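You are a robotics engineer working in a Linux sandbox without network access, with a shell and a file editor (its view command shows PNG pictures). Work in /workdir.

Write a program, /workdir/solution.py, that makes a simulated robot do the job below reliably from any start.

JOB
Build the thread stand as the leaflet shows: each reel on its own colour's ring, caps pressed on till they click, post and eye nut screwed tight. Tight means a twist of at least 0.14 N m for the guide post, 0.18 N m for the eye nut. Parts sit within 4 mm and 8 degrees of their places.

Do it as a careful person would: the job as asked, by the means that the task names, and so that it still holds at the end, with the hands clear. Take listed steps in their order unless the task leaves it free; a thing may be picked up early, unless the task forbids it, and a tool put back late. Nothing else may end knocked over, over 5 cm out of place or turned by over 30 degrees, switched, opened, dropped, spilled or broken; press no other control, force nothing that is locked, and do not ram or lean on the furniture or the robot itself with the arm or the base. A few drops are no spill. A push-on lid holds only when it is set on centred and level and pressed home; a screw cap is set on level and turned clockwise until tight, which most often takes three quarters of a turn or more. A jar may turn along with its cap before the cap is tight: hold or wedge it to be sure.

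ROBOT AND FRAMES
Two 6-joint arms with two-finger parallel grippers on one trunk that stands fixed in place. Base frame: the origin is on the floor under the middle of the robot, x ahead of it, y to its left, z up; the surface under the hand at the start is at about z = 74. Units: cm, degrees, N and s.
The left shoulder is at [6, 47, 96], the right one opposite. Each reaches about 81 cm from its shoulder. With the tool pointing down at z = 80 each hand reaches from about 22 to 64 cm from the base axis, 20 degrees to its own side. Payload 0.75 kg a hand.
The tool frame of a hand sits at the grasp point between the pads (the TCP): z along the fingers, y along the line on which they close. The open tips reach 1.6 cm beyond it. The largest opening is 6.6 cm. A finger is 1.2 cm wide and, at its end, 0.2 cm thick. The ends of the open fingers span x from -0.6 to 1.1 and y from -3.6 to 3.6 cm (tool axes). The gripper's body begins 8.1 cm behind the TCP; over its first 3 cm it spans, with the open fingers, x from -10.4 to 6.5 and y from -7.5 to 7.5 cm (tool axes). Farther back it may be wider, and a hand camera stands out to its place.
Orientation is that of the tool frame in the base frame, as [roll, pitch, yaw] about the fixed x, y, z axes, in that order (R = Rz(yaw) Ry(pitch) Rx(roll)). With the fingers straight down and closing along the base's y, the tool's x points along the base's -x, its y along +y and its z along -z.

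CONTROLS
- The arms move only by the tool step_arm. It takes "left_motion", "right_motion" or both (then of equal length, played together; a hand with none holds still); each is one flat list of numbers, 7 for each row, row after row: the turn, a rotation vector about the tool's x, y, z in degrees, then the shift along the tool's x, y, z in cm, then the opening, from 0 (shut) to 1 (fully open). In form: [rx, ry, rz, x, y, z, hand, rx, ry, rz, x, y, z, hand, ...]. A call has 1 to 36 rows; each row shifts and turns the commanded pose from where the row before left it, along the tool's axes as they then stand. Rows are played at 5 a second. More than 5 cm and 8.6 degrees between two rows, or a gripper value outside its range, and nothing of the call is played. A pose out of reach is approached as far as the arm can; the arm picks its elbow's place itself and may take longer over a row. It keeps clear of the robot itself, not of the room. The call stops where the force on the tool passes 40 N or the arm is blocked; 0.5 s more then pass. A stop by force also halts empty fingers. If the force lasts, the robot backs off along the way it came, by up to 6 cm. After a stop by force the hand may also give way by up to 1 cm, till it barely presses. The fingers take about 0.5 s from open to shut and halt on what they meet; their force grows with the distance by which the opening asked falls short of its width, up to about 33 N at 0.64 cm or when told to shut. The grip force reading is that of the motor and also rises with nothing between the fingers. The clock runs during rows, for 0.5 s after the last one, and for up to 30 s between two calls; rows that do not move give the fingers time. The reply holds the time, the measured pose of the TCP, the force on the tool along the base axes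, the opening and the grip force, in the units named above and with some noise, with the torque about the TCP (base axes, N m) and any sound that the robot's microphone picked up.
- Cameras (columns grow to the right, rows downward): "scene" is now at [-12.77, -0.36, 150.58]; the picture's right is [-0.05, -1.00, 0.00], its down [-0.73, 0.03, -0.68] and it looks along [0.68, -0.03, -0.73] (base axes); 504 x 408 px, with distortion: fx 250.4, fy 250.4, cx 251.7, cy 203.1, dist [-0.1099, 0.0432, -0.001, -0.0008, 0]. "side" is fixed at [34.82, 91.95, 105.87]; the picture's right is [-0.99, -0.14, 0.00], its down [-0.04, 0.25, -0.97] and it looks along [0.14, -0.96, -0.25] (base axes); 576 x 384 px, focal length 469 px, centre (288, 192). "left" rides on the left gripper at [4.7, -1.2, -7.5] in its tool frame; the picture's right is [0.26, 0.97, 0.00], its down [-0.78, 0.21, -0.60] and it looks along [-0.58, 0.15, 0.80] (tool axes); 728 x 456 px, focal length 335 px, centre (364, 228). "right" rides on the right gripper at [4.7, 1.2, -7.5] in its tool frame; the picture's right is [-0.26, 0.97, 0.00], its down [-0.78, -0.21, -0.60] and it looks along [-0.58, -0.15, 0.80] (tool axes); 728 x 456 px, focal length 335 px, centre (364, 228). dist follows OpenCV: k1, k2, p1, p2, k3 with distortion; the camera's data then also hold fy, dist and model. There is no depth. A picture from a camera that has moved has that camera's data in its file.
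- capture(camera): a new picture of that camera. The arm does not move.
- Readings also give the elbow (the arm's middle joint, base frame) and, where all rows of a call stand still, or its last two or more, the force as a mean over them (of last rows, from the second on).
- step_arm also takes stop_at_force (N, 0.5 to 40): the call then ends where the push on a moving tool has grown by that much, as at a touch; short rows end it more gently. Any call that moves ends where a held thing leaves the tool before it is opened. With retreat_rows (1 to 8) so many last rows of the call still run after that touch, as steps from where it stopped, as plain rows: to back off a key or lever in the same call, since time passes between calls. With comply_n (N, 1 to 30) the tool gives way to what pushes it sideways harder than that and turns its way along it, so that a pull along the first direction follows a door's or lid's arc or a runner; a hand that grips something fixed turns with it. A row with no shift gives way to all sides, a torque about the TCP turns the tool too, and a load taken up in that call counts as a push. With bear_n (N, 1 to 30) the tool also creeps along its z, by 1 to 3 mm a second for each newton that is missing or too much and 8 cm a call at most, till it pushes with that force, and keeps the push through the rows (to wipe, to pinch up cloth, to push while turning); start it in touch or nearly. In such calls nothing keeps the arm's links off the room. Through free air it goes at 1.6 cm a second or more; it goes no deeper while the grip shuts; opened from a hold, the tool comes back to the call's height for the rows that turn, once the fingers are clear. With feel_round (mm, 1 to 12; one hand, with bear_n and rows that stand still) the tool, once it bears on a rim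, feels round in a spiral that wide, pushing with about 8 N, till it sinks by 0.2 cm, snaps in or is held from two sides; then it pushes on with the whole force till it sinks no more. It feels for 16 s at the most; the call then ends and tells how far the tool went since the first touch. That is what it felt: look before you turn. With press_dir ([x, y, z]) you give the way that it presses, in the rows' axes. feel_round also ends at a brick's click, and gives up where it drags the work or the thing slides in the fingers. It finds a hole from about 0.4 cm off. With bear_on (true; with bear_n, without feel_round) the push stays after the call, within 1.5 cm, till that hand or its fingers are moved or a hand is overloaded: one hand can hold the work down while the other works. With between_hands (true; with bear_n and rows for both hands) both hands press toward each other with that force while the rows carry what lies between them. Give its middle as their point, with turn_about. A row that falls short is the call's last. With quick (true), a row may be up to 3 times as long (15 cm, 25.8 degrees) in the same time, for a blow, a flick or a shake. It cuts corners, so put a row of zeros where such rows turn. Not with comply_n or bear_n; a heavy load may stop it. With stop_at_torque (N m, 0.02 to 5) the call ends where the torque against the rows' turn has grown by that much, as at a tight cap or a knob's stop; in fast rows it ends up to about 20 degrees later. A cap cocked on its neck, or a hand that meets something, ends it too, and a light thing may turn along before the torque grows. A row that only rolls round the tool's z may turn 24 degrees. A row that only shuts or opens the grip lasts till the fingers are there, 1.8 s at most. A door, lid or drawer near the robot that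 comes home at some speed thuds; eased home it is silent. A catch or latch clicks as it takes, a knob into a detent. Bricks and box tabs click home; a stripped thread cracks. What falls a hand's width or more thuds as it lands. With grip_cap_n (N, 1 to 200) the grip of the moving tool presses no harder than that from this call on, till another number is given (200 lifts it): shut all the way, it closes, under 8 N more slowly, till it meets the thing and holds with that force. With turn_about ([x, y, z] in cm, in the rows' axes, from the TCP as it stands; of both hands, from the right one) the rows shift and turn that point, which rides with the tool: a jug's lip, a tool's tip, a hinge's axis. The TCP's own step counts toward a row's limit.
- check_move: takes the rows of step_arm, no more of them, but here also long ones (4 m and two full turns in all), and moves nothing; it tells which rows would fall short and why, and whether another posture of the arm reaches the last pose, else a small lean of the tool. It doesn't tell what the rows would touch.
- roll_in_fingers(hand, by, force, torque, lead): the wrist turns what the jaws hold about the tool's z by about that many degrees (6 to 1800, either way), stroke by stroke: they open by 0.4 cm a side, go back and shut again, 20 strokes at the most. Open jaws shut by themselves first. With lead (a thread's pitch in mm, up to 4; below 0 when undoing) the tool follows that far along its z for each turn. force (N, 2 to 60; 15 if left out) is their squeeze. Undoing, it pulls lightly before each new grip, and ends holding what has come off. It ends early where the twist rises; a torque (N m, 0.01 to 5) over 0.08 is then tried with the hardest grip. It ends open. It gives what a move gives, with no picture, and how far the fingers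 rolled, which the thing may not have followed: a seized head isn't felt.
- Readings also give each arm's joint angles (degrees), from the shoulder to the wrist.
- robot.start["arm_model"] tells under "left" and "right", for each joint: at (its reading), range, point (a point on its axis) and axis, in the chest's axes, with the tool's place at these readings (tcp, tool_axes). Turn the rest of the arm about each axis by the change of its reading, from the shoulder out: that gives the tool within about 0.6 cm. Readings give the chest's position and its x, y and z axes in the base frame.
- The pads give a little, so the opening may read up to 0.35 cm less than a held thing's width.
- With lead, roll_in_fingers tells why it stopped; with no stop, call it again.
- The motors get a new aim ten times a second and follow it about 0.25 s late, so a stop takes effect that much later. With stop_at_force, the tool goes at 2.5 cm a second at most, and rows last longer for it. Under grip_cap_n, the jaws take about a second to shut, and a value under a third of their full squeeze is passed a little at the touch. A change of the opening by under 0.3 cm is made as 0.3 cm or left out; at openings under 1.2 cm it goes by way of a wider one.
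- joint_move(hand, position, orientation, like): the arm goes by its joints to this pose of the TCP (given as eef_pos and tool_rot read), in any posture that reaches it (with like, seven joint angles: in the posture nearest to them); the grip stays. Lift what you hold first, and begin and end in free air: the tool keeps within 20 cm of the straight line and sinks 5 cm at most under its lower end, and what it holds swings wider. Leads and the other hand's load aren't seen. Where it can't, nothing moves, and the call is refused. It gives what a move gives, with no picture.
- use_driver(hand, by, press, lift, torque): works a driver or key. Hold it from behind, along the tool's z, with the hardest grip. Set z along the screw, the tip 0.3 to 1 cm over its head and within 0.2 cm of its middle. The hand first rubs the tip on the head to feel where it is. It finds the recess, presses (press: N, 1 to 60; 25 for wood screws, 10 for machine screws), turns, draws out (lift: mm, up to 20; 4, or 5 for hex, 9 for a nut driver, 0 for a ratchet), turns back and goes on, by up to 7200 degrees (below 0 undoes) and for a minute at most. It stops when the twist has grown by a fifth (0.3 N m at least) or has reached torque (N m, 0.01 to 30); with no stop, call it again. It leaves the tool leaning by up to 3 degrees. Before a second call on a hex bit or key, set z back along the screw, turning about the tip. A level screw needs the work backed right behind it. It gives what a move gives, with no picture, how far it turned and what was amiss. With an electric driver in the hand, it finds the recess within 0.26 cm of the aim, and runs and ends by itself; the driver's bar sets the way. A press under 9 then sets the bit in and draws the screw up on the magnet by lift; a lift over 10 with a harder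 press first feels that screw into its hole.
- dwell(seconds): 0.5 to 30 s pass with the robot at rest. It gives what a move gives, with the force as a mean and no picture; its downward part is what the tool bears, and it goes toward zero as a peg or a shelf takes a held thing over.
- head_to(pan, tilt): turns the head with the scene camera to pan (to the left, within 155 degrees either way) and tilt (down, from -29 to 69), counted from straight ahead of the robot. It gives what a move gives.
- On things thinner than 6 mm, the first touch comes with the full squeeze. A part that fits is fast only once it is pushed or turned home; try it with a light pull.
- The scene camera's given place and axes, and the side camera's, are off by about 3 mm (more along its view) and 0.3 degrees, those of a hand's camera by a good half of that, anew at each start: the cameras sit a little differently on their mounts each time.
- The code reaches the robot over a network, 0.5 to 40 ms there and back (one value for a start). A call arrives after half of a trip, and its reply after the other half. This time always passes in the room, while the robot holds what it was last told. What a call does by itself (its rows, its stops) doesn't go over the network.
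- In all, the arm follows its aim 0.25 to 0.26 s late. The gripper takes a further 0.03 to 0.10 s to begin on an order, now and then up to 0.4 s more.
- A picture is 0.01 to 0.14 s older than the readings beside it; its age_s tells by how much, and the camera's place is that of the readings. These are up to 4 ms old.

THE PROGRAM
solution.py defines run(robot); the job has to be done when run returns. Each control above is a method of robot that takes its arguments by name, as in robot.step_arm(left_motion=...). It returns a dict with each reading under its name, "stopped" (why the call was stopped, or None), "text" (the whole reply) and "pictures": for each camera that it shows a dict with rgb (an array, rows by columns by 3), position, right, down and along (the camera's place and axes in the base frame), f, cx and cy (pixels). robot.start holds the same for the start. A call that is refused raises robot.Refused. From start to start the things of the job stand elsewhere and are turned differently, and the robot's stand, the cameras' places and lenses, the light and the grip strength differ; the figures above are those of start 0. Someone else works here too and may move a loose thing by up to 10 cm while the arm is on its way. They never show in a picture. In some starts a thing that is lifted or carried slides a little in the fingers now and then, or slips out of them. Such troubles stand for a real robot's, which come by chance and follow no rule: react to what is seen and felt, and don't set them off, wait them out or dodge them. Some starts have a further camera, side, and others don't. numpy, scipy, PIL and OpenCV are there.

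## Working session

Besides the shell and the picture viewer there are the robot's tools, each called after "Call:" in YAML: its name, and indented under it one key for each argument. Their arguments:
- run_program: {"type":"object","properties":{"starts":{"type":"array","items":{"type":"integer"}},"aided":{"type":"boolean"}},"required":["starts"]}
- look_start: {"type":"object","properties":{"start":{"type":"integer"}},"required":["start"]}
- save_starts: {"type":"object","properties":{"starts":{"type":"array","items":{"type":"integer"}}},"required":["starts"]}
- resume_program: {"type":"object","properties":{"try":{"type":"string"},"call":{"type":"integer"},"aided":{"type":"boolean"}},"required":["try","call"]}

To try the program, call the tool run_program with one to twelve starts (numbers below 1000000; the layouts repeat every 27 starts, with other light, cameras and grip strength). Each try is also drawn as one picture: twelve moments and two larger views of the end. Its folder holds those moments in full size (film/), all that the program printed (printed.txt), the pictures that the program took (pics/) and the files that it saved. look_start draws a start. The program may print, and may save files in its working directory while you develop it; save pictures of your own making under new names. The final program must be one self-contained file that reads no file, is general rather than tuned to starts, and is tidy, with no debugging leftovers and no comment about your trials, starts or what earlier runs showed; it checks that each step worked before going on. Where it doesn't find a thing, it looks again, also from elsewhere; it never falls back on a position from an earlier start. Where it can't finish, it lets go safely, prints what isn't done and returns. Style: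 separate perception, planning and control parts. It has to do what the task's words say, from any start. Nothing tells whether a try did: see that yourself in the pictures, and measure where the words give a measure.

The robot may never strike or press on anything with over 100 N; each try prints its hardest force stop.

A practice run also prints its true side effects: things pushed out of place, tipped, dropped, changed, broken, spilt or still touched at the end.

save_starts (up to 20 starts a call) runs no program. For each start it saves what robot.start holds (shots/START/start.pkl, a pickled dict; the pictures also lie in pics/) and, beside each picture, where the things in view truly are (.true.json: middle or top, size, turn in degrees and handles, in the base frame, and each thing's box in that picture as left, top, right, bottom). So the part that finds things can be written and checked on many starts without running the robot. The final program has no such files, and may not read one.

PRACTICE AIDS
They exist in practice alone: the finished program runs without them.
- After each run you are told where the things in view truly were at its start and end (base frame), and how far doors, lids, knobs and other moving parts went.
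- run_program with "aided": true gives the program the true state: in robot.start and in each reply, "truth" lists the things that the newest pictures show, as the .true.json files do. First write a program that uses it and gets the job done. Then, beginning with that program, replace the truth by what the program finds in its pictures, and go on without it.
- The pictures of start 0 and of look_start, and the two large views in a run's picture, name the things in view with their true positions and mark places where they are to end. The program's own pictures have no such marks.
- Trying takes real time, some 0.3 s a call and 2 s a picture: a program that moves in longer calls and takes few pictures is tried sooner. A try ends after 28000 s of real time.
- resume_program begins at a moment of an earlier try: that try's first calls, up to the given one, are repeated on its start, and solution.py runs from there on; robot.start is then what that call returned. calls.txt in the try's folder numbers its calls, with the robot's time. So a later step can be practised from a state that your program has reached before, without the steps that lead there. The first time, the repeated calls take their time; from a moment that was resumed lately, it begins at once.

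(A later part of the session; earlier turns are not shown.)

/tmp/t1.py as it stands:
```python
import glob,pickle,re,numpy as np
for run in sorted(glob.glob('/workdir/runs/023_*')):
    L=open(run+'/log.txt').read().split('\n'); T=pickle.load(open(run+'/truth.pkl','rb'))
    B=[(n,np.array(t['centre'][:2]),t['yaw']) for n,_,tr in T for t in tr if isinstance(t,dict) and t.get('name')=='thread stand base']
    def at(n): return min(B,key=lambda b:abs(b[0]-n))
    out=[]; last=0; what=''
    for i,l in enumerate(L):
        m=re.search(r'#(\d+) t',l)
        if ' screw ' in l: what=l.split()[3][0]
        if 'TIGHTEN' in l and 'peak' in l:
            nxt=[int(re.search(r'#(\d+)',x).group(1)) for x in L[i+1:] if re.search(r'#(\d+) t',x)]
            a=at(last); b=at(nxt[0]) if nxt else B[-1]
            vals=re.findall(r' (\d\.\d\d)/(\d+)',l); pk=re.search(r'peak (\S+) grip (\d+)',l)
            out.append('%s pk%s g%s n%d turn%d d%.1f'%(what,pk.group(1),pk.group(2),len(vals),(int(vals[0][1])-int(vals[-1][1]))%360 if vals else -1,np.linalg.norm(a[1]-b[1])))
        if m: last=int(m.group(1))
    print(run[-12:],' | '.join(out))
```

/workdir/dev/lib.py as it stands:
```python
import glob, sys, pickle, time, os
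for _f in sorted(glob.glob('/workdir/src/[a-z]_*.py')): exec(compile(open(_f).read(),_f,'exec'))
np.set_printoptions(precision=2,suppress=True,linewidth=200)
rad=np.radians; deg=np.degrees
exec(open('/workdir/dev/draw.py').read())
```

Call:
run_program:
  starts: [541,549,550,555,556,561,546,564,565,560]
  aided: true

```text
start 541: the program ran to its end; ended at 1513 s after 960 calls; force stops 0; side effects: none; picture: runs/023_start541/film.png
truly, at the start (base frame, cm): thread stand base middle [48.1, -6.3, 77.2], turned -175.0 degrees; spindle middle [51.5, 21.5, 79.4], turned -90.0 degrees; teal silk reel middle [36.6, -24.5, 76.5], turned 1.0 degrees; spindle middle [51.5, 16.5, 79.4], turned -90.0 degrees; silver silk reel middle [45.5, 15.5, 76.5], turned 1.0 degrees; spindle middle [51.5, 11.5, 79.4], turned -90.0 degrees; blue silk reel middle [33.6, 35.4, 75.4], turned -86.0 degrees; spindle middle [51.5, 6.5, 79.4], turned -90.0 degrees; green silk reel middle [66.9, -30.8, 75.4], turned -147.0 degrees; tension disc middle [57.3, -24.2, 75.5], turned 177.0 degrees; reel cap middle [42.5, 8.3, 75.7], turned -78.0 degrees; reel cap middle [49.0, 30.8, 74.6], turned -51.0 degrees; reel cap middle [47.1, -24.7, 75.7], turned -64.0 degrees; reel cap middle [53.6, -38.0, 75.7], turned 57.0 degrees; guide post middle [51.5, -21.5, 82.7], turned -90.0 degrees; eye nut middle [46.7, -41.1, 76.4], turned 22.0 degrees
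truly, at the end (base frame, cm): thread stand base middle [37.7, -7.1, 77.2], turned -180.0 degrees; spindle middle [41.9, -2.9, 81.0], turned -107.0 degrees; teal silk reel middle [41.8, -2.9, 81.2], turned -32.0 degrees; spindle middle [41.9, -11.3, 81.0], turned -137.0 degrees; silver silk reel middle [33.5, -2.9, 81.2], turned 150.0 degrees; spindle middle [33.5, -11.3, 81.0], turned -103.0 degrees; blue silk reel middle [33.5, -11.3, 81.2], turned -168.0 degrees; spindle middle [33.5, -2.9, 81.0], turned -105.0 degrees; green silk reel middle [41.9, -11.3, 81.2], turned -95.0 degrees; tension disc middle [37.7, -7.2, 92.3], turned 176.0 degrees; reel cap middle [33.5, -11.3, 84.9], turned -63.0 degrees; reel cap middle [41.9, -2.9, 84.9], turned -86.0 degrees; reel cap middle [33.5, -2.9, 84.9], turned -71.0 degrees; reel cap middle [41.9, -11.3, 84.9], turned 85.0 degrees; guide post middle [37.7, -7.1, 85.9], turned -55.0 degrees; eye nut middle [37.7, -7.1, 94.3], turned -43.0 degrees
#960 t1512 The thread stand is built.
#960 t1512 tries s1s1s1s1r1r1r1r1c1c1c1c1p1d1n2 wall 2650 cpu 123 rss 340

start 549: the program ran to its end; ended at 1686 s after 1098 calls; force stops 0; side effects: none; picture: runs/023_start549/film.png
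truly, at the start (base frame, cm): thread stand base middle [54.2, -4.0, 77.2], turned 96.0 degrees; spindle middle [56.5, 21.5, 79.4], turned -90.0 degrees; teal silk reel middle [65.8, -35.5, 76.0], turned 0.0 degrees; spindle middle [56.5, 16.5, 79.4], turned -90.0 degrees; silver silk reel middle [37.5, -6.4, 76.5], turned 4.0 degrees; spindle middle [56.5, 11.5, 79.4], turned -90.0 degrees; blue silk reel middle [59.0, 32.9, 75.4], turned -101.0 degrees; spindle middle [56.5, 6.5, 79.4], turned -90.0 degrees; green silk reel middle [65.1, -41.1, 76.2], turned 0.0 degrees; tension disc middle [61.6, -24.0, 75.5], turned 155.0 degrees; reel cap middle [63.0, 21.1, 75.7], turned -168.0 degrees; reel cap middle [40.4, 32.0, 74.6], turned -176.0 degrees; reel cap middle [42.1, -45.8, 74.6], turned -112.0 degrees; reel cap middle [49.2, -41.5, 75.7], turned 150.0 degrees; guide post middle [56.5, -21.5, 82.7], turned -90.0 degrees; eye nut middle [54.6, -40.1, 76.4], turned 158.0 degrees
truly, at the end (base frame, cm): thread stand base middle [41.0, -8.0, 77.2], turned 89.0 degrees; spindle middle [45.3, -3.9, 81.0], turned -95.0 degrees; teal silk reel middle [45.2, -12.4, 81.2], turned -110.0 degrees; spindle middle [36.8, -12.2, 81.0], turned -106.0 degrees; silver silk reel middle [45.2, -3.9, 81.2], turned -81.0 degrees; spindle middle [36.9, -3.7, 81.0], turned -106.0 degrees; blue silk reel middle [36.9, -3.7, 81.2], turned -91.0 degrees; spindle middle [45.2, -12.3, 81.0], turned -120.0 degrees; green silk reel middle [36.7, -12.2, 81.2], turned -10.0 degrees; tension disc middle [41.0, -8.1, 92.3], turned -180.0 degrees; reel cap middle [45.3, -3.9, 84.9], turned 164.0 degrees; reel cap middle [36.8, -12.2, 84.9], turned -136.0 degrees; reel cap middle [36.9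, -3.7, 84.9], turned -153.0 degrees; reel cap middle [45.2, -12.3, 84.9], turned -179.0 degrees; guide post middle [41.0, -8.0, 85.9], turned 8.0 degrees; eye nut middle [41.0, -8.0, 94.3], turned -71.0 degrees
#633 t994 Setback: the cap wasn't where it had been.
#1098 t1685 The thread stand is built.
#1098 t1685 tries s1s4s2s1r1r1r1r1c1c1c2c1p2d1n2 wall 3047 cpu 133 rss 345

start 550: the program ran to its end; ended at 1516 s after 974 calls; force stops 0; side effects: none; picture: runs/023_start550/film.png
truly, at the start (base frame, cm): thread stand base middle [53.5, 2.0, 77.2], turned -173.0 degrees; spindle middle [56.5, 31.5, 79.4], turned -90.0 degrees; teal silk reel middle [38.6, -13.9, 76.5], turned -2.0 degrees; spindle middle [56.5, 26.5, 79.4], turned -90.0 degrees; silver silk reel middle [41.9, 16.5, 76.5], turned -1.0 degrees; spindle middle [56.5, 21.5, 79.4], turned -90.0 degrees; blue silk reel middle [48.8, 34.0, 76.5], turned -2.0 degrees; spindle middle [56.5, 16.5, 79.4], turned -90.0 degrees; green silk reel middle [48.9, -10.8, 76.5], turned -1.0 degrees; tension disc middle [61.2, -23.6, 75.5], turned -83.0 degrees; reel cap middle [62.6, 33.2, 75.7], turned -126.0 degrees; reel cap middle [55.0, 41.2, 74.6], turned 128.0 degrees; reel cap middle [54.9, -19.5, 75.7], turned -49.0 degrees; reel cap middle [47.5, -28.8, 75.7], turned 75.0 degrees; guide post middle [56.5, -11.5, 82.7], turned -90.0 degrees; eye nut middle [55.0, -32.8, 75.7], turned -77.0 degrees
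truly, at the end (base frame, cm): thread stand base middle [41.2, -8.0, 77.2], turned -165.0 degrees; spindle middle [44.2, -2.9, 81.0], turned -117.0 degrees; teal silk reel middle [44.1, -2.9, 81.2], turned 168.0 degrees; spindle middle [36.0, -5.0, 81.0], turned -148.0 degrees; silver silk reel middle [36.1, -5.1, 81.2], turned 78.0 degrees; spindle middle [38.1, -13.2, 81.0], turned -147.0 degrees; blue silk reel middle [38.1, -13.1, 81.2], turned 139.0 degrees; spindle middle [46.3, -11.1, 81.0], turned -149.0 degrees; green silk reel middle [46.2, -11.1, 81.2], turned 147.0 degrees; tension disc middle [41.2, -8.1, 92.3], turned -56.0 degrees; reel cap middle [38.1, -13.2, 84.9], turned -160.0 degrees; reel cap middle [36.0, -5.0, 84.9], turned -3.0 degrees; reel cap middle [44.2, -2.9, 84.9], turned -89.0 degrees; reel cap middle [46.3, -11.1, 84.9], turned 93.0 degrees; guide post middle [41.2, -8.0, 85.9], turned -84.0 degrees; eye nut middle [41.2, -8.0, 94.3], turned -118.0 degrees
#974 t1516 The thread stand is built.
#974 t1516 tries s1s2s1s1r1r1r1r1c1c1c1c1p1d1n2 wall 2831 cpu 123 rss 338

start 555: the program ran to its end; ended at 1626 s after 1058 calls; force stops 0; side effects: none; picture: runs/023_start555/film.png
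truly, at the start (base frame, cm): thread stand base middle [50.0, -2.0, 77.2], turned -114.0 degrees; spindle middle [51.5, 26.5, 79.4], turned -90.0 degrees; teal silk reel middle [33.0, -12.5, 76.5], turned -1.0 degrees; spindle middle [51.5, 21.5, 79.4], turned -90.0 degrees; silver silk reel middle [47.5, 11.2, 76.5], turned -1.0 degrees; spindle middle [51.5, 16.5, 79.4], turned -90.0 degrees; blue silk reel middle [46.4, 35.7, 75.4], turned -168.0 degrees; spindle middle [51.5, 11.5, 79.4], turned -90.0 degrees; green silk reel middle [56.7, -34.1, 76.5], turned -1.0 degrees; tension disc middle [50.8, -25.4, 75.5], turned 78.0 degrees; reel cap middle [55.4, 36.1, 74.6], turned -165.0 degrees; reel cap middle [37.4, 30.7, 75.7], turned 169.0 degrees; reel cap middle [32.1, -3.3, 75.7], turned 88.0 degrees; reel cap middle [42.2, -33.3, 75.7], turned 93.0 degrees; guide post middle [51.5, -16.5, 82.7], turned -90.0 degrees; eye nut middle [48.8, -34.0, 76.4], turned 71.0 degrees
truly, at the end (base frame, cm): thread stand base middle [35.5, -3.7, 77.2], turned -107.0 degrees; spindle middle [40.7, -0.9, 81.0], turned -102.0 degrees; teal silk reel middle [32.7, 1.4, 81.2], turned -107.0 degrees; spindle middle [38.3, -8.9, 81.0], turned -89.0 degrees; silver silk reel middle [30.2, -6.6, 81.2], turned 130.0 degrees; spindle middle [32.7, 1.5, 81.0], turned -122.0 degrees; blue silk reel middle [38.3, -8.8, 81.2], turned 49.0 degrees; spindle middle [30.3, -6.6, 81.0], turned -95.0 degrees; green silk reel middle [40.7, -0.9, 81.2], turned -83.0 degrees; tension disc middle [35.6, -3.7, 92.3], turned 118.0 degrees; reel cap middle [30.3, -6.6, 84.9], turned -153.0 degrees; reel cap middle [32.7, 1.5, 84.9], turned 124.0 degrees; reel cap middle [38.3, -8.9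, 84.9], turned 100.0 degrees; reel cap middle [40.7, -0.9, 84.9], turned 30.0 degrees; guide post middle [35.5, -3.7, 85.9], turned -71.0 degrees; eye nut middle [35.5, -3.7, 94.3], turned 146.0 degrees
#1058 t1625 The thread stand is built.
#1058 t1625 tries s1s1s1s2r1r1r1r1c1c1c1c2p1d1n2 wall 2994 cpu 131 rss 342

start 556: the program ran to its end; ended at 1316 s after 833 calls; force stops 0; side effects: none; picture: runs/023_start556/film.png
truly, at the start (base frame, cm): thread stand base middle [33.5, 13.9, 77.2], turned -88.0 degrees; spindle middle [51.5, 21.5, 79.4], turned -90.0 degrees; teal silk reel middle [46.2, -17.8, 76.5], turned 159.0 degrees; spindle middle [51.5, 16.5, 79.4], turned -90.0 degrees; silver silk reel middle [45.3, 11.5, 76.5], turned 160.0 degrees; spindle middle [51.5, 11.5, 79.4], turned -90.0 degrees; blue silk reel middle [51.2, 30.8, 75.4], turned 23.0 degrees; spindle middle [51.5, 6.5, 79.4], turned -90.0 degrees; green silk reel middle [66.1, -43.2, 75.4], turned 145.0 degrees; tension disc middle [56.9, -19.0, 75.5], turned -114.0 degrees; reel cap middle [32.6, -14.3, 75.7], turned 180.0 degrees; reel cap middle [35.1, 32.8, 74.6], turned -9.0 degrees; reel cap middle [39.3, -31.6, 75.7], turned 18.0 degrees; reel cap middle [46.8, -46.3, 74.6], turned -156.0 degrees; guide post middle [51.5, -21.5, 82.7], turned -90.0 degrees; eye nut middle [42.5, -38.9, 76.4], turned 115.0 degrees
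truly, at the end (base frame, cm): thread stand base middle [35.7, -4.5, 77.2], turned -91.0 degrees; spindle middle [39.8, -8.8, 81.0], turned -105.0 degrees; teal silk reel middle [31.6, -0.3, 81.2], turned -90.0 degrees; spindle middle [39.9, -0.4, 81.0], turned -112.0 degrees; silver silk reel middle [31.3, -8.7, 81.2], turned 149.0 degrees; spindle middle [31.4, -8.6, 81.0], turned -106.0 degrees; blue silk reel middle [39.9, -8.7, 81.2], turned 89.0 degrees; spindle middle [31.5, -0.2, 81.0], turned -105.0 degrees; green silk reel middle [39.9, -0.5, 81.2], turned 1.0 degrees; tension disc middle [35.7, -4.5, 92.3], turned -82.0 degrees; reel cap middle [31.4, -8.6, 84.9], turned 158.0 degrees; reel cap middle [31.5, -0.2, 84.9], turned -38.0 degrees; reel cap middle [39.8, -8.8, 84.9], turned 42.0 degrees; reel cap middle [39.9, -0.4, 84.9], turned -109.0 degrees; guide post middle [35.7, -4.5, 85.9], turned -61.0 degrees; eye nut middle [35.7, -4.5, 94.3], turned 120.0 degrees
#833 t1315 The thread stand is built.
#833 t1315 tries s1s1s1s1r1r1r1r1c1c1c1c1p1d1n5 wall 2462 cpu 105 rss 334

start 561: the program ran to its end; ended at 1572 s after 992 calls; force stops 0; side effects: none; picture: runs/023_start561/film.png
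truly, at the start (base frame, cm): thread stand base middle [47.7, -7.0, 77.2], turned -90.0 degrees; spindle middle [51.6, 22.0, 79.4], turned -90.0 degrees; teal silk reel middle [34.5, -20.7, 76.5], turned -2.0 degrees; spindle middle [51.6, 17.0, 79.4], turned -90.0 degrees; silver silk reel middle [39.7, 11.6, 76.5], turned -2.0 degrees; spindle middle [51.6, 12.0, 79.4], turned -90.0 degrees; blue silk reel middle [50.3, 34.3, 75.4], turned -70.0 degrees; spindle middle [51.6, 7.0, 79.4], turned -90.0 degrees; green silk reel middle [39.9, -33.2, 76.5], turned -2.0 degrees; tension disc middle [57.2, -18.3, 75.5], turned -156.0 degrees; reel cap middle [31.7, 25.6, 75.7], turned -96.0 degrees; reel cap middle [44.1, 28.5, 75.2], turned -64.0 degrees; reel cap middle [25.9, -26.4, 74.6], turned -47.0 degrees; reel cap middle [54.6, -41.0, 75.7], turned -168.0 degrees; guide post middle [51.7, -21.0, 82.7], turned -90.0 degrees; eye nut middle [45.5, -38.4, 76.4], turned 88.0 degrees
truly, at the end (base frame, cm): thread stand base middle [36.7, -3.5, 77.2], turned -91.0 degrees; spindle middle [40.9, -7.8, 81.0], turned -106.0 degrees; teal silk reel middle [32.5, 0.8, 81.2], turned -85.0 degrees; spindle middle [40.9, 0.6, 81.0], turned -107.0 degrees; silver silk reel middle [32.4, -7.6, 81.2], turned 160.0 degrees; spindle middle [32.4, -7.6, 81.0], turned -105.0 degrees; blue silk reel middle [41.0, -7.7, 81.2], turned -61.0 degrees; spindle middle [32.6, 0.7, 81.0], turned -101.0 degrees; green silk reel middle [40.9, 0.6, 81.2], turned -159.0 degrees; tension disc middle [36.7, -3.5, 92.3], turned -138.0 degrees; reel cap middle [40.9, 0.6, 84.9], turned -84.0 degrees; reel cap middle [32.4, -7.6, 84.9], turned 92.0 degrees; reel cap middle [32.6, 0.7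, 84.9], turned -4.0 degrees; reel cap middle [40.9, -7.8, 84.9], turned -117.0 degrees; guide post middle [36.7, -3.5, 85.9], turned -70.0 degrees; eye nut middle [36.7, -3.5, 94.3], turned -12.0 degrees
#461 t738 Setback: the cap lies otherwise than planned for.
#467 t752 Setback: the cap lies otherwise than planned for.
#772 t1213 Setback: the nut lies otherwise than planned for.
#780 t1231 Setback: the nut lies otherwise than planned for.
#787 t1241 Setback: the nut wasn't where it had been.
#992 t1572 The thread stand is built.
#992 t1572 tries s1s1s1s1r1r1r1r1c1c2c2c1p2d1n2 wall 2731 cpu 135 rss 337

start 546: the program ran to its end; ended at 1593 s after 1000 calls; force stops 0; side effects: none; picture: runs/023_start546/film.png
truly, at the start (base frame, cm): thread stand base middle [52.5, -2.5, 77.2], turned -90.0 degrees; spindle middle [56.5, 26.5, 79.4], turned -90.0 degrees; teal silk reel middle [36.9, -7.7, 76.5], turned 7.0 degrees; spindle middle [56.5, 21.5, 79.4], turned -90.0 degrees; silver silk reel middle [36.1, -1.9, 76.5], turned 0.0 degrees; spindle middle [56.5, 16.5, 79.4], turned -90.0 degrees; blue silk reel middle [45.8, 29.6, 76.5], turned 0.0 degrees; spindle middle [56.5, 11.5, 79.4], turned -90.0 degrees; green silk reel middle [42.7, -13.2, 76.5], turned 0.0 degrees; tension disc middle [60.2, -26.1, 75.5], turned -114.0 degrees; reel cap middle [65.1, 29.1, 75.2], turned 62.0 degrees; reel cap middle [53.0, 37.2, 74.6], turned 91.0 degrees; reel cap middle [36.4, -38.1, 75.2], turned -118.0 degrees; reel cap middle [59.1, -33.2, 75.7], turned -13.0 degrees; guide post middle [56.5, -16.5, 82.7], turned -90.0 degrees; eye nut middle [59.8, -42.4, 75.3], turned 91.0 degrees
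truly, at the end (base frame, cm): thread stand base middle [41.9, -6.7, 77.2], turned -89.0 degrees; spindle middle [46.0, -2.5, 81.0], turned -133.0 degrees; teal silk reel middle [37.6, -2.7, 81.2], turned -1.0 degrees; spindle middle [37.6, -2.6, 81.0], turned -113.0 degrees; silver silk reel middle [37.7, -10.9, 81.2], turned 172.0 degrees; spindle middle [37.8, -11.0, 81.0], turned -113.0 degrees; blue silk reel middle [46.2, -10.9, 81.2], turned 110.0 degrees; spindle middle [46.2, -10.9, 81.0], turned -134.0 degrees; green silk reel middle [46.1, -2.5, 81.2], turned -178.0 degrees; tension disc middle [41.9, -6.7, 92.3], turned -88.0 degrees; reel cap middle [37.8, -11.0, 84.9], turned -43.0 degrees; reel cap middle [37.6, -2.6, 84.9], turned 46.0 degrees; reel cap middle [46.2, -10.9, 84.9], turned 52.0 degrees; reel cap middle [46.0, -2.5, 84.9], turned 23.0 degrees; guide post middle [41.9, -6.7, 85.9], turned -79.0 degrees; eye nut middle [41.9, -6.7, 94.3], turned 65.0 degrees
#581 t964 Setback: the cap wasn't where it had been.
#1000 t1592 The thread stand is built.
#1000 t1592 tries s1s1s1s1r1r1r1r1c1c1c1c1p1d1n2 wall 2862 cpu 136 rss 320

start 564: the program ran to its end; ended at 1386 s after 865 calls; force stops 0; side effects: none; picture: runs/023_start564/film.png
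truly, at the start (base frame, cm): thread stand base middle [48.5, -4.6, 77.2], turned 5.0 degrees; spindle middle [51.5, 21.5, 79.4], turned -90.0 degrees; teal silk reel middle [40.3, -26.2, 76.5], turned 4.0 degrees; spindle middle [51.5, 16.5, 79.4], turned -90.0 degrees; silver silk reel middle [32.0, -19.1, 76.5], turned 4.0 degrees; spindle middle [51.5, 11.5, 79.4], turned -90.0 degrees; blue silk reel middle [49.9, 31.1, 75.4], turned 148.0 degrees; spindle middle [51.5, 6.5, 79.4], turned -90.0 degrees; green silk reel middle [43.2, -18.9, 76.5], turned 4.0 degrees; tension disc middle [56.8, -25.8, 75.5], turned -46.0 degrees; reel cap middle [30.9, 7.1, 75.7], turned -20.0 degrees; reel cap middle [44.6, 25.2, 75.7], turned 82.0 degrees; reel cap middle [29.0, -26.9, 75.2], turned 58.0 degrees; reel cap middle [43.5, -46.1, 74.6], turned 17.0 degrees; guide post middle [51.5, -21.5, 82.7], turned -90.0 degrees; eye nut middle [49.7, -39.1, 76.4], turned -125.0 degrees
truly, at the end (base frame, cm): thread stand base middle [37.0, -5.0, 77.2], turned -1.0 degrees; spindle middle [41.1, -9.3, 81.0], turned -136.0 degrees; teal silk reel middle [32.7, -9.2, 81.2], turned 110.0 degrees; spindle middle [41.2, -0.8, 81.0], turned -107.0 degrees; silver silk reel middle [41.0, -9.3, 81.2], turned -80.0 degrees; spindle middle [32.7, -9.2, 81.0], turned -105.0 degrees; blue silk reel middle [41.1, -0.8, 81.2], turned 87.0 degrees; spindle middle [32.8, -0.8, 81.0], turned -106.0 degrees; green silk reel middle [32.8, -0.8, 81.2], turned -151.0 degrees; tension disc middle [37.0, -5.1, 92.3], turned -47.0 degrees; reel cap middle [41.2, -0.8, 84.9], turned -10.0 degrees; reel cap middle [32.7, -9.2, 84.9], turned 1.0 degrees; reel cap middle [32.8, -0.8, 84.9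], turned 111.0 degrees; reel cap middle [41.1, -9.3, 84.9], turned 60.0 degrees; guide post middle [37.0, -5.0, 85.9], turned -66.0 degrees; eye nut middle [37.0, -5.0, 94.3], turned -45.0 degrees
#865 t1386 The thread stand is built.
#865 t1386 tries s1s1s2s1r1r1r1r1c1c1c1c1p1d1n2 wall 2517 cpu 106 rss 334

start 565: the program ran to its end; ended at 1565 s after 984 calls; force stops 0; side effects: none; picture: runs/023_start565/film.png
truly, at the start (base frame, cm): thread stand base middle [54.5, 0.3, 77.2], turned 96.0 degrees; spindle middle [56.5, 31.5, 79.4], turned -90.0 degrees; teal silk reel middle [51.2, -22.4, 76.5], turned -5.0 degrees; spindle middle [56.5, 26.5, 79.4], turned -90.0 degrees; silver silk reel middle [34.9, 2.5, 76.5], turned 178.0 degrees; spindle middle [56.5, 21.5, 79.4], turned -90.0 degrees; blue silk reel middle [50.9, 33.9, 76.5], turned -5.0 degrees; spindle middle [56.5, 16.5, 79.4], turned -90.0 degrees; green silk reel middle [63.6, -28.4, 76.5], turned 2.0 degrees; tension disc middle [63.1, -18.0, 75.5], turned 114.0 degrees; reel cap middle [36.3, -11.2, 75.7], turned -121.0 degrees; reel cap middle [43.6, 42.2, 74.6], turned -177.0 degrees; reel cap middle [35.7, -30.2, 75.7], turned -22.0 degrees; reel cap middle [48.8, -36.7, 74.6], turned -46.0 degrees; guide post middle [56.5, -11.5, 82.7], turned -90.0 degrees; eye nut middle [59.2, -33.6, 75.5], turned -100.0 degrees
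truly, at the end (base frame, cm): thread stand base middle [41.2, -7.8, 77.2], turned 106.0 degrees; spindle middle [44.1, -2.6, 81.0], turned -118.0 degrees; teal silk reel middle [46.3, -10.7, 81.2], turned -109.0 degrees; spindle middle [35.9, -4.9, 81.0], turned -124.0 degrees; silver silk reel middle [44.0, -2.6, 81.2], turned -93.0 degrees; spindle middle [38.4, -13.0, 81.0], turned -148.0 degrees; blue silk reel middle [35.9, -5.0, 81.2], turned 166.0 degrees; spindle middle [46.4, -10.6, 81.0], turned -144.0 degrees; green silk reel middle [38.3, -13.1, 81.2], turned 107.0 degrees; tension disc middle [41.2, -7.8, 92.3], turned 133.0 degrees; reel cap middle [46.4, -10.6, 84.9], turned -157.0 degrees; reel cap middle [35.9, -4.9, 84.9], turned 93.0 degrees; reel cap middle [38.4, -13.0, 84.9], turned -6.0 degrees; reel cap middle [44.1, -2.6, 84.9], turned -12.0 degrees; guide post middle [41.2, -7.8, 85.9], turned -71.0 degrees; eye nut middle [41.2, -7.8, 94.3], turned -108.0 degrees
#984 t1565 The thread stand is built.
#984 t1565 tries s2s1s1s1r1r1r1r1c1c1c1c1p1d1n2 wall 2727 cpu 139 rss 338

start 560: the program ran to its end; ended at 1558 s after 1041 calls; force stops 0; side effects: none; picture: runs/023_start560/film.png
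truly, at the start (base frame, cm): thread stand base middle [48.1, 3.4, 77.2], turned -17.0 degrees; spindle middle [51.5, 31.5, 79.4], turned -90.0 degrees; teal silk reel middle [31.2, -8.9, 76.5], turned -161.0 degrees; spindle middle [51.5, 26.5, 79.4], turned -90.0 degrees; silver silk reel middle [41.7, 18.7, 76.5], turned 3.0 degrees; spindle middle [51.5, 21.5, 79.4], turned -90.0 degrees; blue silk reel middle [37.7, 38.6, 76.1], turned 87.0 degrees; spindle middle [51.5, 16.5, 79.4], turned -90.0 degrees; green silk reel middle [45.1, -11.6, 76.5], turned 3.0 degrees; tension disc middle [54.4, -19.3, 75.5], turned 50.0 degrees; reel cap middle [35.9, 17.8, 75.7], turned -78.0 degrees; reel cap middle [37.2, 32.5, 75.7], turned 163.0 degrees; reel cap middle [60.2, -26.9, 75.2], turned 20.0 degrees; reel cap middle [44.2, -29.4, 75.7], turned 120.0 degrees; guide post middle [51.5, -11.5, 82.7], turned -90.0 degrees; eye nut middle [51.6, -40.8, 75.3], turned 95.0 degrees
truly, at the end (base frame, cm): thread stand base middle [36.6, -3.1, 77.2], turned -28.0 degrees; spindle middle [42.2, -1.4, 81.0], turned -127.0 degrees; teal silk reel middle [30.8, -4.9, 81.2], turned 11.0 degrees; spindle middle [38.3, -8.8, 81.0], turned -104.0 degrees; silver silk reel middle [38.4, -8.8, 81.2], turned 143.0 degrees; spindle middle [30.9, -4.9, 81.0], turned -129.0 degrees; blue silk reel middle [42.1, -1.3, 81.2], turned 107.0 degrees; spindle middle [34.8, 2.5, 81.0], turned -95.0 degrees; green silk reel middle [34.7, 2.5, 81.2], turned 12.0 degrees; tension disc middle [36.6, -3.1, 92.3], turned 78.0 degrees; reel cap middle [38.3, -8.8, 84.9], turned -50.0 degrees; reel cap middle [34.8, 2.5, 84.9], turned 112.0 degrees; reel cap middle [30.9, -4.9, 84.9],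 turned 35.0 degrees; reel cap middle [42.2, -1.4, 84.9], turned 21.0 degrees; guide post middle [36.6, -3.1, 85.9], turned 162.0 degrees; eye nut middle [36.6, -3.1, 94.3], turned -41.0 degrees
#888 t1335 Setback: the eye nut sticks before it is home.
#1041 t1557 The thread stand is built.
#1041 t1557 tries s2s1s1s1r1r1r1r1c1c3c1c1p2d1n2 wall 2860 cpu 118 rss 346
```

```bash
cd /workdir; sed -i 's/02\[12\]_/023_/' /tmp/t1.py; python /tmp/t1.py; awk '/enter eye nut/{f=1} f' runs/023_start560/log.txt | sed 's/ \*[0-9./]*//g' | cut -c1-200 | head -40; echo ----; grep -B3 -A3 "Setback" runs/023_start561/log.txt | cut -c1-200; grep -h "leant\|blocked\|trim failed\|thud\|crack" runs/023*/log.txt | cut -c1-100 | sed 's/#[0-9]*//; s/t[0-9]*$//' | sort | uniq -c
```

```text
023_start541 g pk0.30 g28 n4 turn6 d0.0 | e pk0.18 g26 n12 turn8 d0.0 | e pk0.26 g28 n5 turn1 d0.0
023_start546 g pk0.26 g27 n7 turn9 d0.0 | e pk0.25 g30 n12 turn12 d0.0 | e pk0.31 g29 n5 turn1 d0.0
023_start549 g pk0.03 g23 n7 turn18 d0.0 | g pk0.21 g22 n5 turn1 d0.1 | g pk0.25 g24 n1 turn0 d0.0 | e pk0.19 g24 n12 turn2 d0.0 | e pk0.31 g24 n10 turn2 d0.1
023_start550 g pk0.45 g30 n1 turn0 d0.0 | e pk0.23 g29 n12 turn6 d0.1 | e pk0.27 g30 n10 turn1 d0.0
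023_start555 g pk0.05 g22 n7 turn18 d0.0 | g pk0.03 g22 n7 turn18 d0.1 | g pk0.30 g22 n1 turn0 d0.0 | e pk0.22 g23 n12 turn2 d0.0 | e pk0.27 g22 n12 turn1 d0.1
023_start556 g pk0.37 g31 n5 turn0 d0.1 | e pk0.30 g32 n12 turn4 d0.1
023_start560 g pk0.03 g26 n7 turn18 d0.1 | g pk0.25 g26 n6 turn14 d0.1 | e pk0.06 g26 n12 turn33 d0.0 | e pk0.21 g26 n12 turn6 d0.0 | e pk0.24 g27 n5 turn1 d0.0
023_start561 g pk0.01 g32 n7 turn18 d0.0 | g pk0.03 g32 n7 turn18 d0.0 | g pk0.25 g32 n1 turn0 d0.0 | e pk0.28 g34 n8 turn7 d0.0
023_start564 g pk0.26 g32 n1 turn0 d0.0 | e pk0.27 g33 n10 turn13 d0.1
023_start565 g pk0.28 g28 n1 turn0 d0.0 | e pk0.24 g28 n12 turn9 d0.0 | e pk0.26 g29 n6 turn2 d0.0
#822 t1250 enter eye nut lean 0
    #827 t1258 hover r 0.17 t 0.43 z 0.46 | peck r 0.24 t 0.41 z 0.03 | end r 0.24 t 0.41 z 0.03 False sunk 0.00
    #837 t1270 hover r -0.04 t 0.02 z 0.21 | peck r -0.07 t 0.00 z -0.15 | end r -0.07 t 0.00 z -0.15 True sunk 0.18
      thread True j6 6 -> 161 pull -0.00
    seen eye nut 0.79/194 [-0.04 0.04 0.54] 0.8
#844 t1281 screw eye nut lift 0.54
    seen eye nut 0.71/193 [-0.06 -0.04 0.53] 0.6
    #855 t1302 stroke [36.43 -3.18 93.91] idle 0.08 0.08 0.11 0.13 0.06 0.16 -> True j6 70 w 2.42
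    TIGHTEN idle 0.08 0.10/164 0.12/161 0.10/159 0.15/156 0.16/152 0.09/149 0.10/146 0.14/143 0.12/140 0.11/137 0.17/134 0.13/131 peak 0.06 grip 26
    seen eye nut 0.71/198 [-0.05 0.04 0.48] 1.2
!!! Setback: the eye nut sticks before it is home.
#888 t1335 recover [('left', 3.98, None), ('right', 3.99, None)]
#891 t1338 screw eye nut lift 0.48
    seen eye nut 0.69/210 [-0.08 -0.02 0.56] 1.2
    #900 t1354 stroke [36.31 -3.15 93.91] idle 0.08 0.11 0.11 0.12 0.09 0.11 0.11 0.12 -> False j6 150 w 2.42
    #916 t1381 stroke [36.29 -3.17 93.70] idle 0.11 0.13 0.12 0.07 0.14 0.09 0.12 0.13 -> False j6 150 w 2.42
    #928 t1401 stroke [36.34 -3.12 93.58] idle 0.11 0.11 0.10 0.13 0.15 0.10 0.12 0.10 -> False j6 150 w 2.42
    #940 t1422 stroke [36.32 -3.23 93.47] idle 0.11 0.13 0.15 0.09 0.11 0.10 0.12 0.11 -> False j6 150 w 2.42
    #955 t1447 stroke [36.39 -3.20 93.45] idle 0.11 0.08 0.13 0.12 0.10 0.11 0.13 0.14 -> False j6 150 w 2.42
    #971 t1473 stroke [36.35 -3.01 93.56] idle 0.11 0.10 0.10 0.10 0.13 0.08 0.15 0.15 -> False j6 150 w 2.48
    #984 t1496 stroke [36.35 -3.22 93.36] idle 0.11 0.20 -> True j6 -105 w 2.42
    TIGHTEN idle 0.11 0.29/163 0.36/161 0.38/159 0.39/158 0.34/157 0.30/157 0.29/157 0.23/157 0.22/157 0.09/157 0.16/157 0.22/157 peak 0.21 grip 26
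    seen eye nut 0.68/186 [-0.03 0.09 0.05] 1.1
#1013 t1523 screw eye nut lift 0.00
    seen eye nut 0.68/210 [-0.07 -0.02 0.01] 1.1
    TIGHTEN idle 0.09 0.27/158 0.36/157 0.37/157 0.34/157 0.29/157 peak 0.24 grip 27
    seen eye nut 0.74/195 [-0.04 0.02 -0.04] 1.6
!!! The thread stand is built.
----
    seen cap on the green reel 0.80/89 [-0.01 0.04 -0.06] 0.9
#459 t729 take cap left [43.73 28.57 75.11] [-0.06 -0.07 1.00] lean 7 pitch 12 hold [0.45 0.00 1.59]
      follow_up cap 0.78/103 [-0.08 0.27 0.42]
!!! Setback: the cap lies otherwise than planned for.
#461 t738 recover [('left', 4.03, None), ('right', 4.03, None)]
#464 t741 take cap left [43.65 28.83 75.53] [-0.08 0.32 0.94] lean 10 pitch 18 hold [0.35 0.00 1.10]
      follow_up cap 0.77/76 [0.03 -0.23 -0.41]
!!! Setback: the cap lies otherwise than planned for.
#467 t752 recover [('left', 4.03, None), ('right', 4.03, None)]
#470 t756 take cap left [43.68 28.60 75.13] [0.00 0.66 0.75] lean 29 pitch -12 hold [0.25 0.00 1.59]
      in hand #481 t776 moved [0.03 -0.03 -0.09] 4.3 deg
--
    #757 t1192 hover r -0.04 t -0.01 z 0.53 | peck r -0.16 t -0.05 z -0.55 | bear r -0.16 t -0.01 z -1.70 Fz 2 | end r -0.16 t -0.01 z -1.71 True sunk 0.00
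    seen tension disc 0.77/160 [-0.08 -0.10 -0.11] 0.3
#768 t1203 take nut right [45.72 -38.67 75.61] [-0.04 0.63 -0.77] lean 38 pitch 102 hold [-0.24 0.00 1.22]
!!! Setback: the nut lies otherwise than planned for.
#772 t1213 recover [('left', 4.03, None), ('right', 4.03, None)]
#775 t1217 take nut right [45.65 -38.41 75.80] [-0.31 0.74 -0.60] lean 3 pitch -126 hold [1.16 0.00 1.34]
!!! Setback: the nut lies otherwise than planned for.
#780 t1231 recover [('left', 4.03, None), ('right', 4.03, None)]
#783 t1234 take nut right [45.68 -38.65 75.69] [-0.29 0.52 -0.81] lean 12 pitch -132 hold [0.94 0.00 1.64]
      follow_up nut 0.37/241 [0.07 -0.12 -0.07]
!!! Setback: the nut wasn't where it had been.
#787 t1241 recover [('left', 4.03, None), ('right', 4.03, None)]
#794 t1250 study [45.77 -38.71 76.10] 2 + [('nut', [45.6, -38.3, 76.3], 91)] - [] missing []
#794 t1250 take nut right [45.59 -38.25 76.29] [-0.40 0.92 -0.02] lean 31 pitch 59 hold [0.00 0.00 0.55]
      5       trim failed  
```

```bash
cd /workdir; ls; ls src dev; cat solution.py; wc -l src/*
```

```text
dev
pics
runs
shots
solution.py
src
src_019
src_020
src_021
src_021b
src_022
src_023
start0
view
dev:
__pycache__
a1.py
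a10.py
a11.py
a12.py
a13.py
a2.py
a21.py
a22.py
a23.py
a24.py
a25.py
a26.py
a27.py
a28.py
a3.py
a4.py
a5.py
a6.py
a7.py
a8.py
a9.py
b_kin_old.py
build.py
cal0.pkl
cal1.py
cal2.py
cal3.py
cal4.py
crops.py
data.py
devsol.py
draw.py
ed.py
exp.py
fing.py
harness.py
kin.py
leaflets.pkl
lib.py
lint.py
m_hand_old.py
mock.py
mosaic.py
n1.py
n2.py
n3.py
p1.py
p2.py
p3.py
past.py
prof.pkl
prof.py
prof2.py
r1.py
r2.py
rig.py
ringfit.py
run012.py
t1.py
t10.py
t11.py
t2.py
t3.py
t4.py
t5.py
t6.py
t7.py
t8.py
t9.py
top.py

src:
a_head.py
b_kin.py
c_shapes.py
e_view.py
f_find.py
g_loose.py
h_plan.py
i_grasp.py
m_hand.py
p_job.py
q_work.py
r_build.py
s_main.py
exec(open('/workdir/dev/harness.py').read())
def run(robot): devrun(robot,limit=2600,wall=7500)
    24 src/a_head.py
   158 src/b_kin.py
   427 src/c_shapes.py
   142 src/e_view.py
   158 src/f_find.py
   281 src/g_loose.py
   133 src/h_plan.py
   248 src/i_grasp.py
   240 src/m_hand.py
   248 src/p_job.py
   164 src/q_work.py
   253 src/r_build.py
    77 src/s_main.py
  2553 total
```

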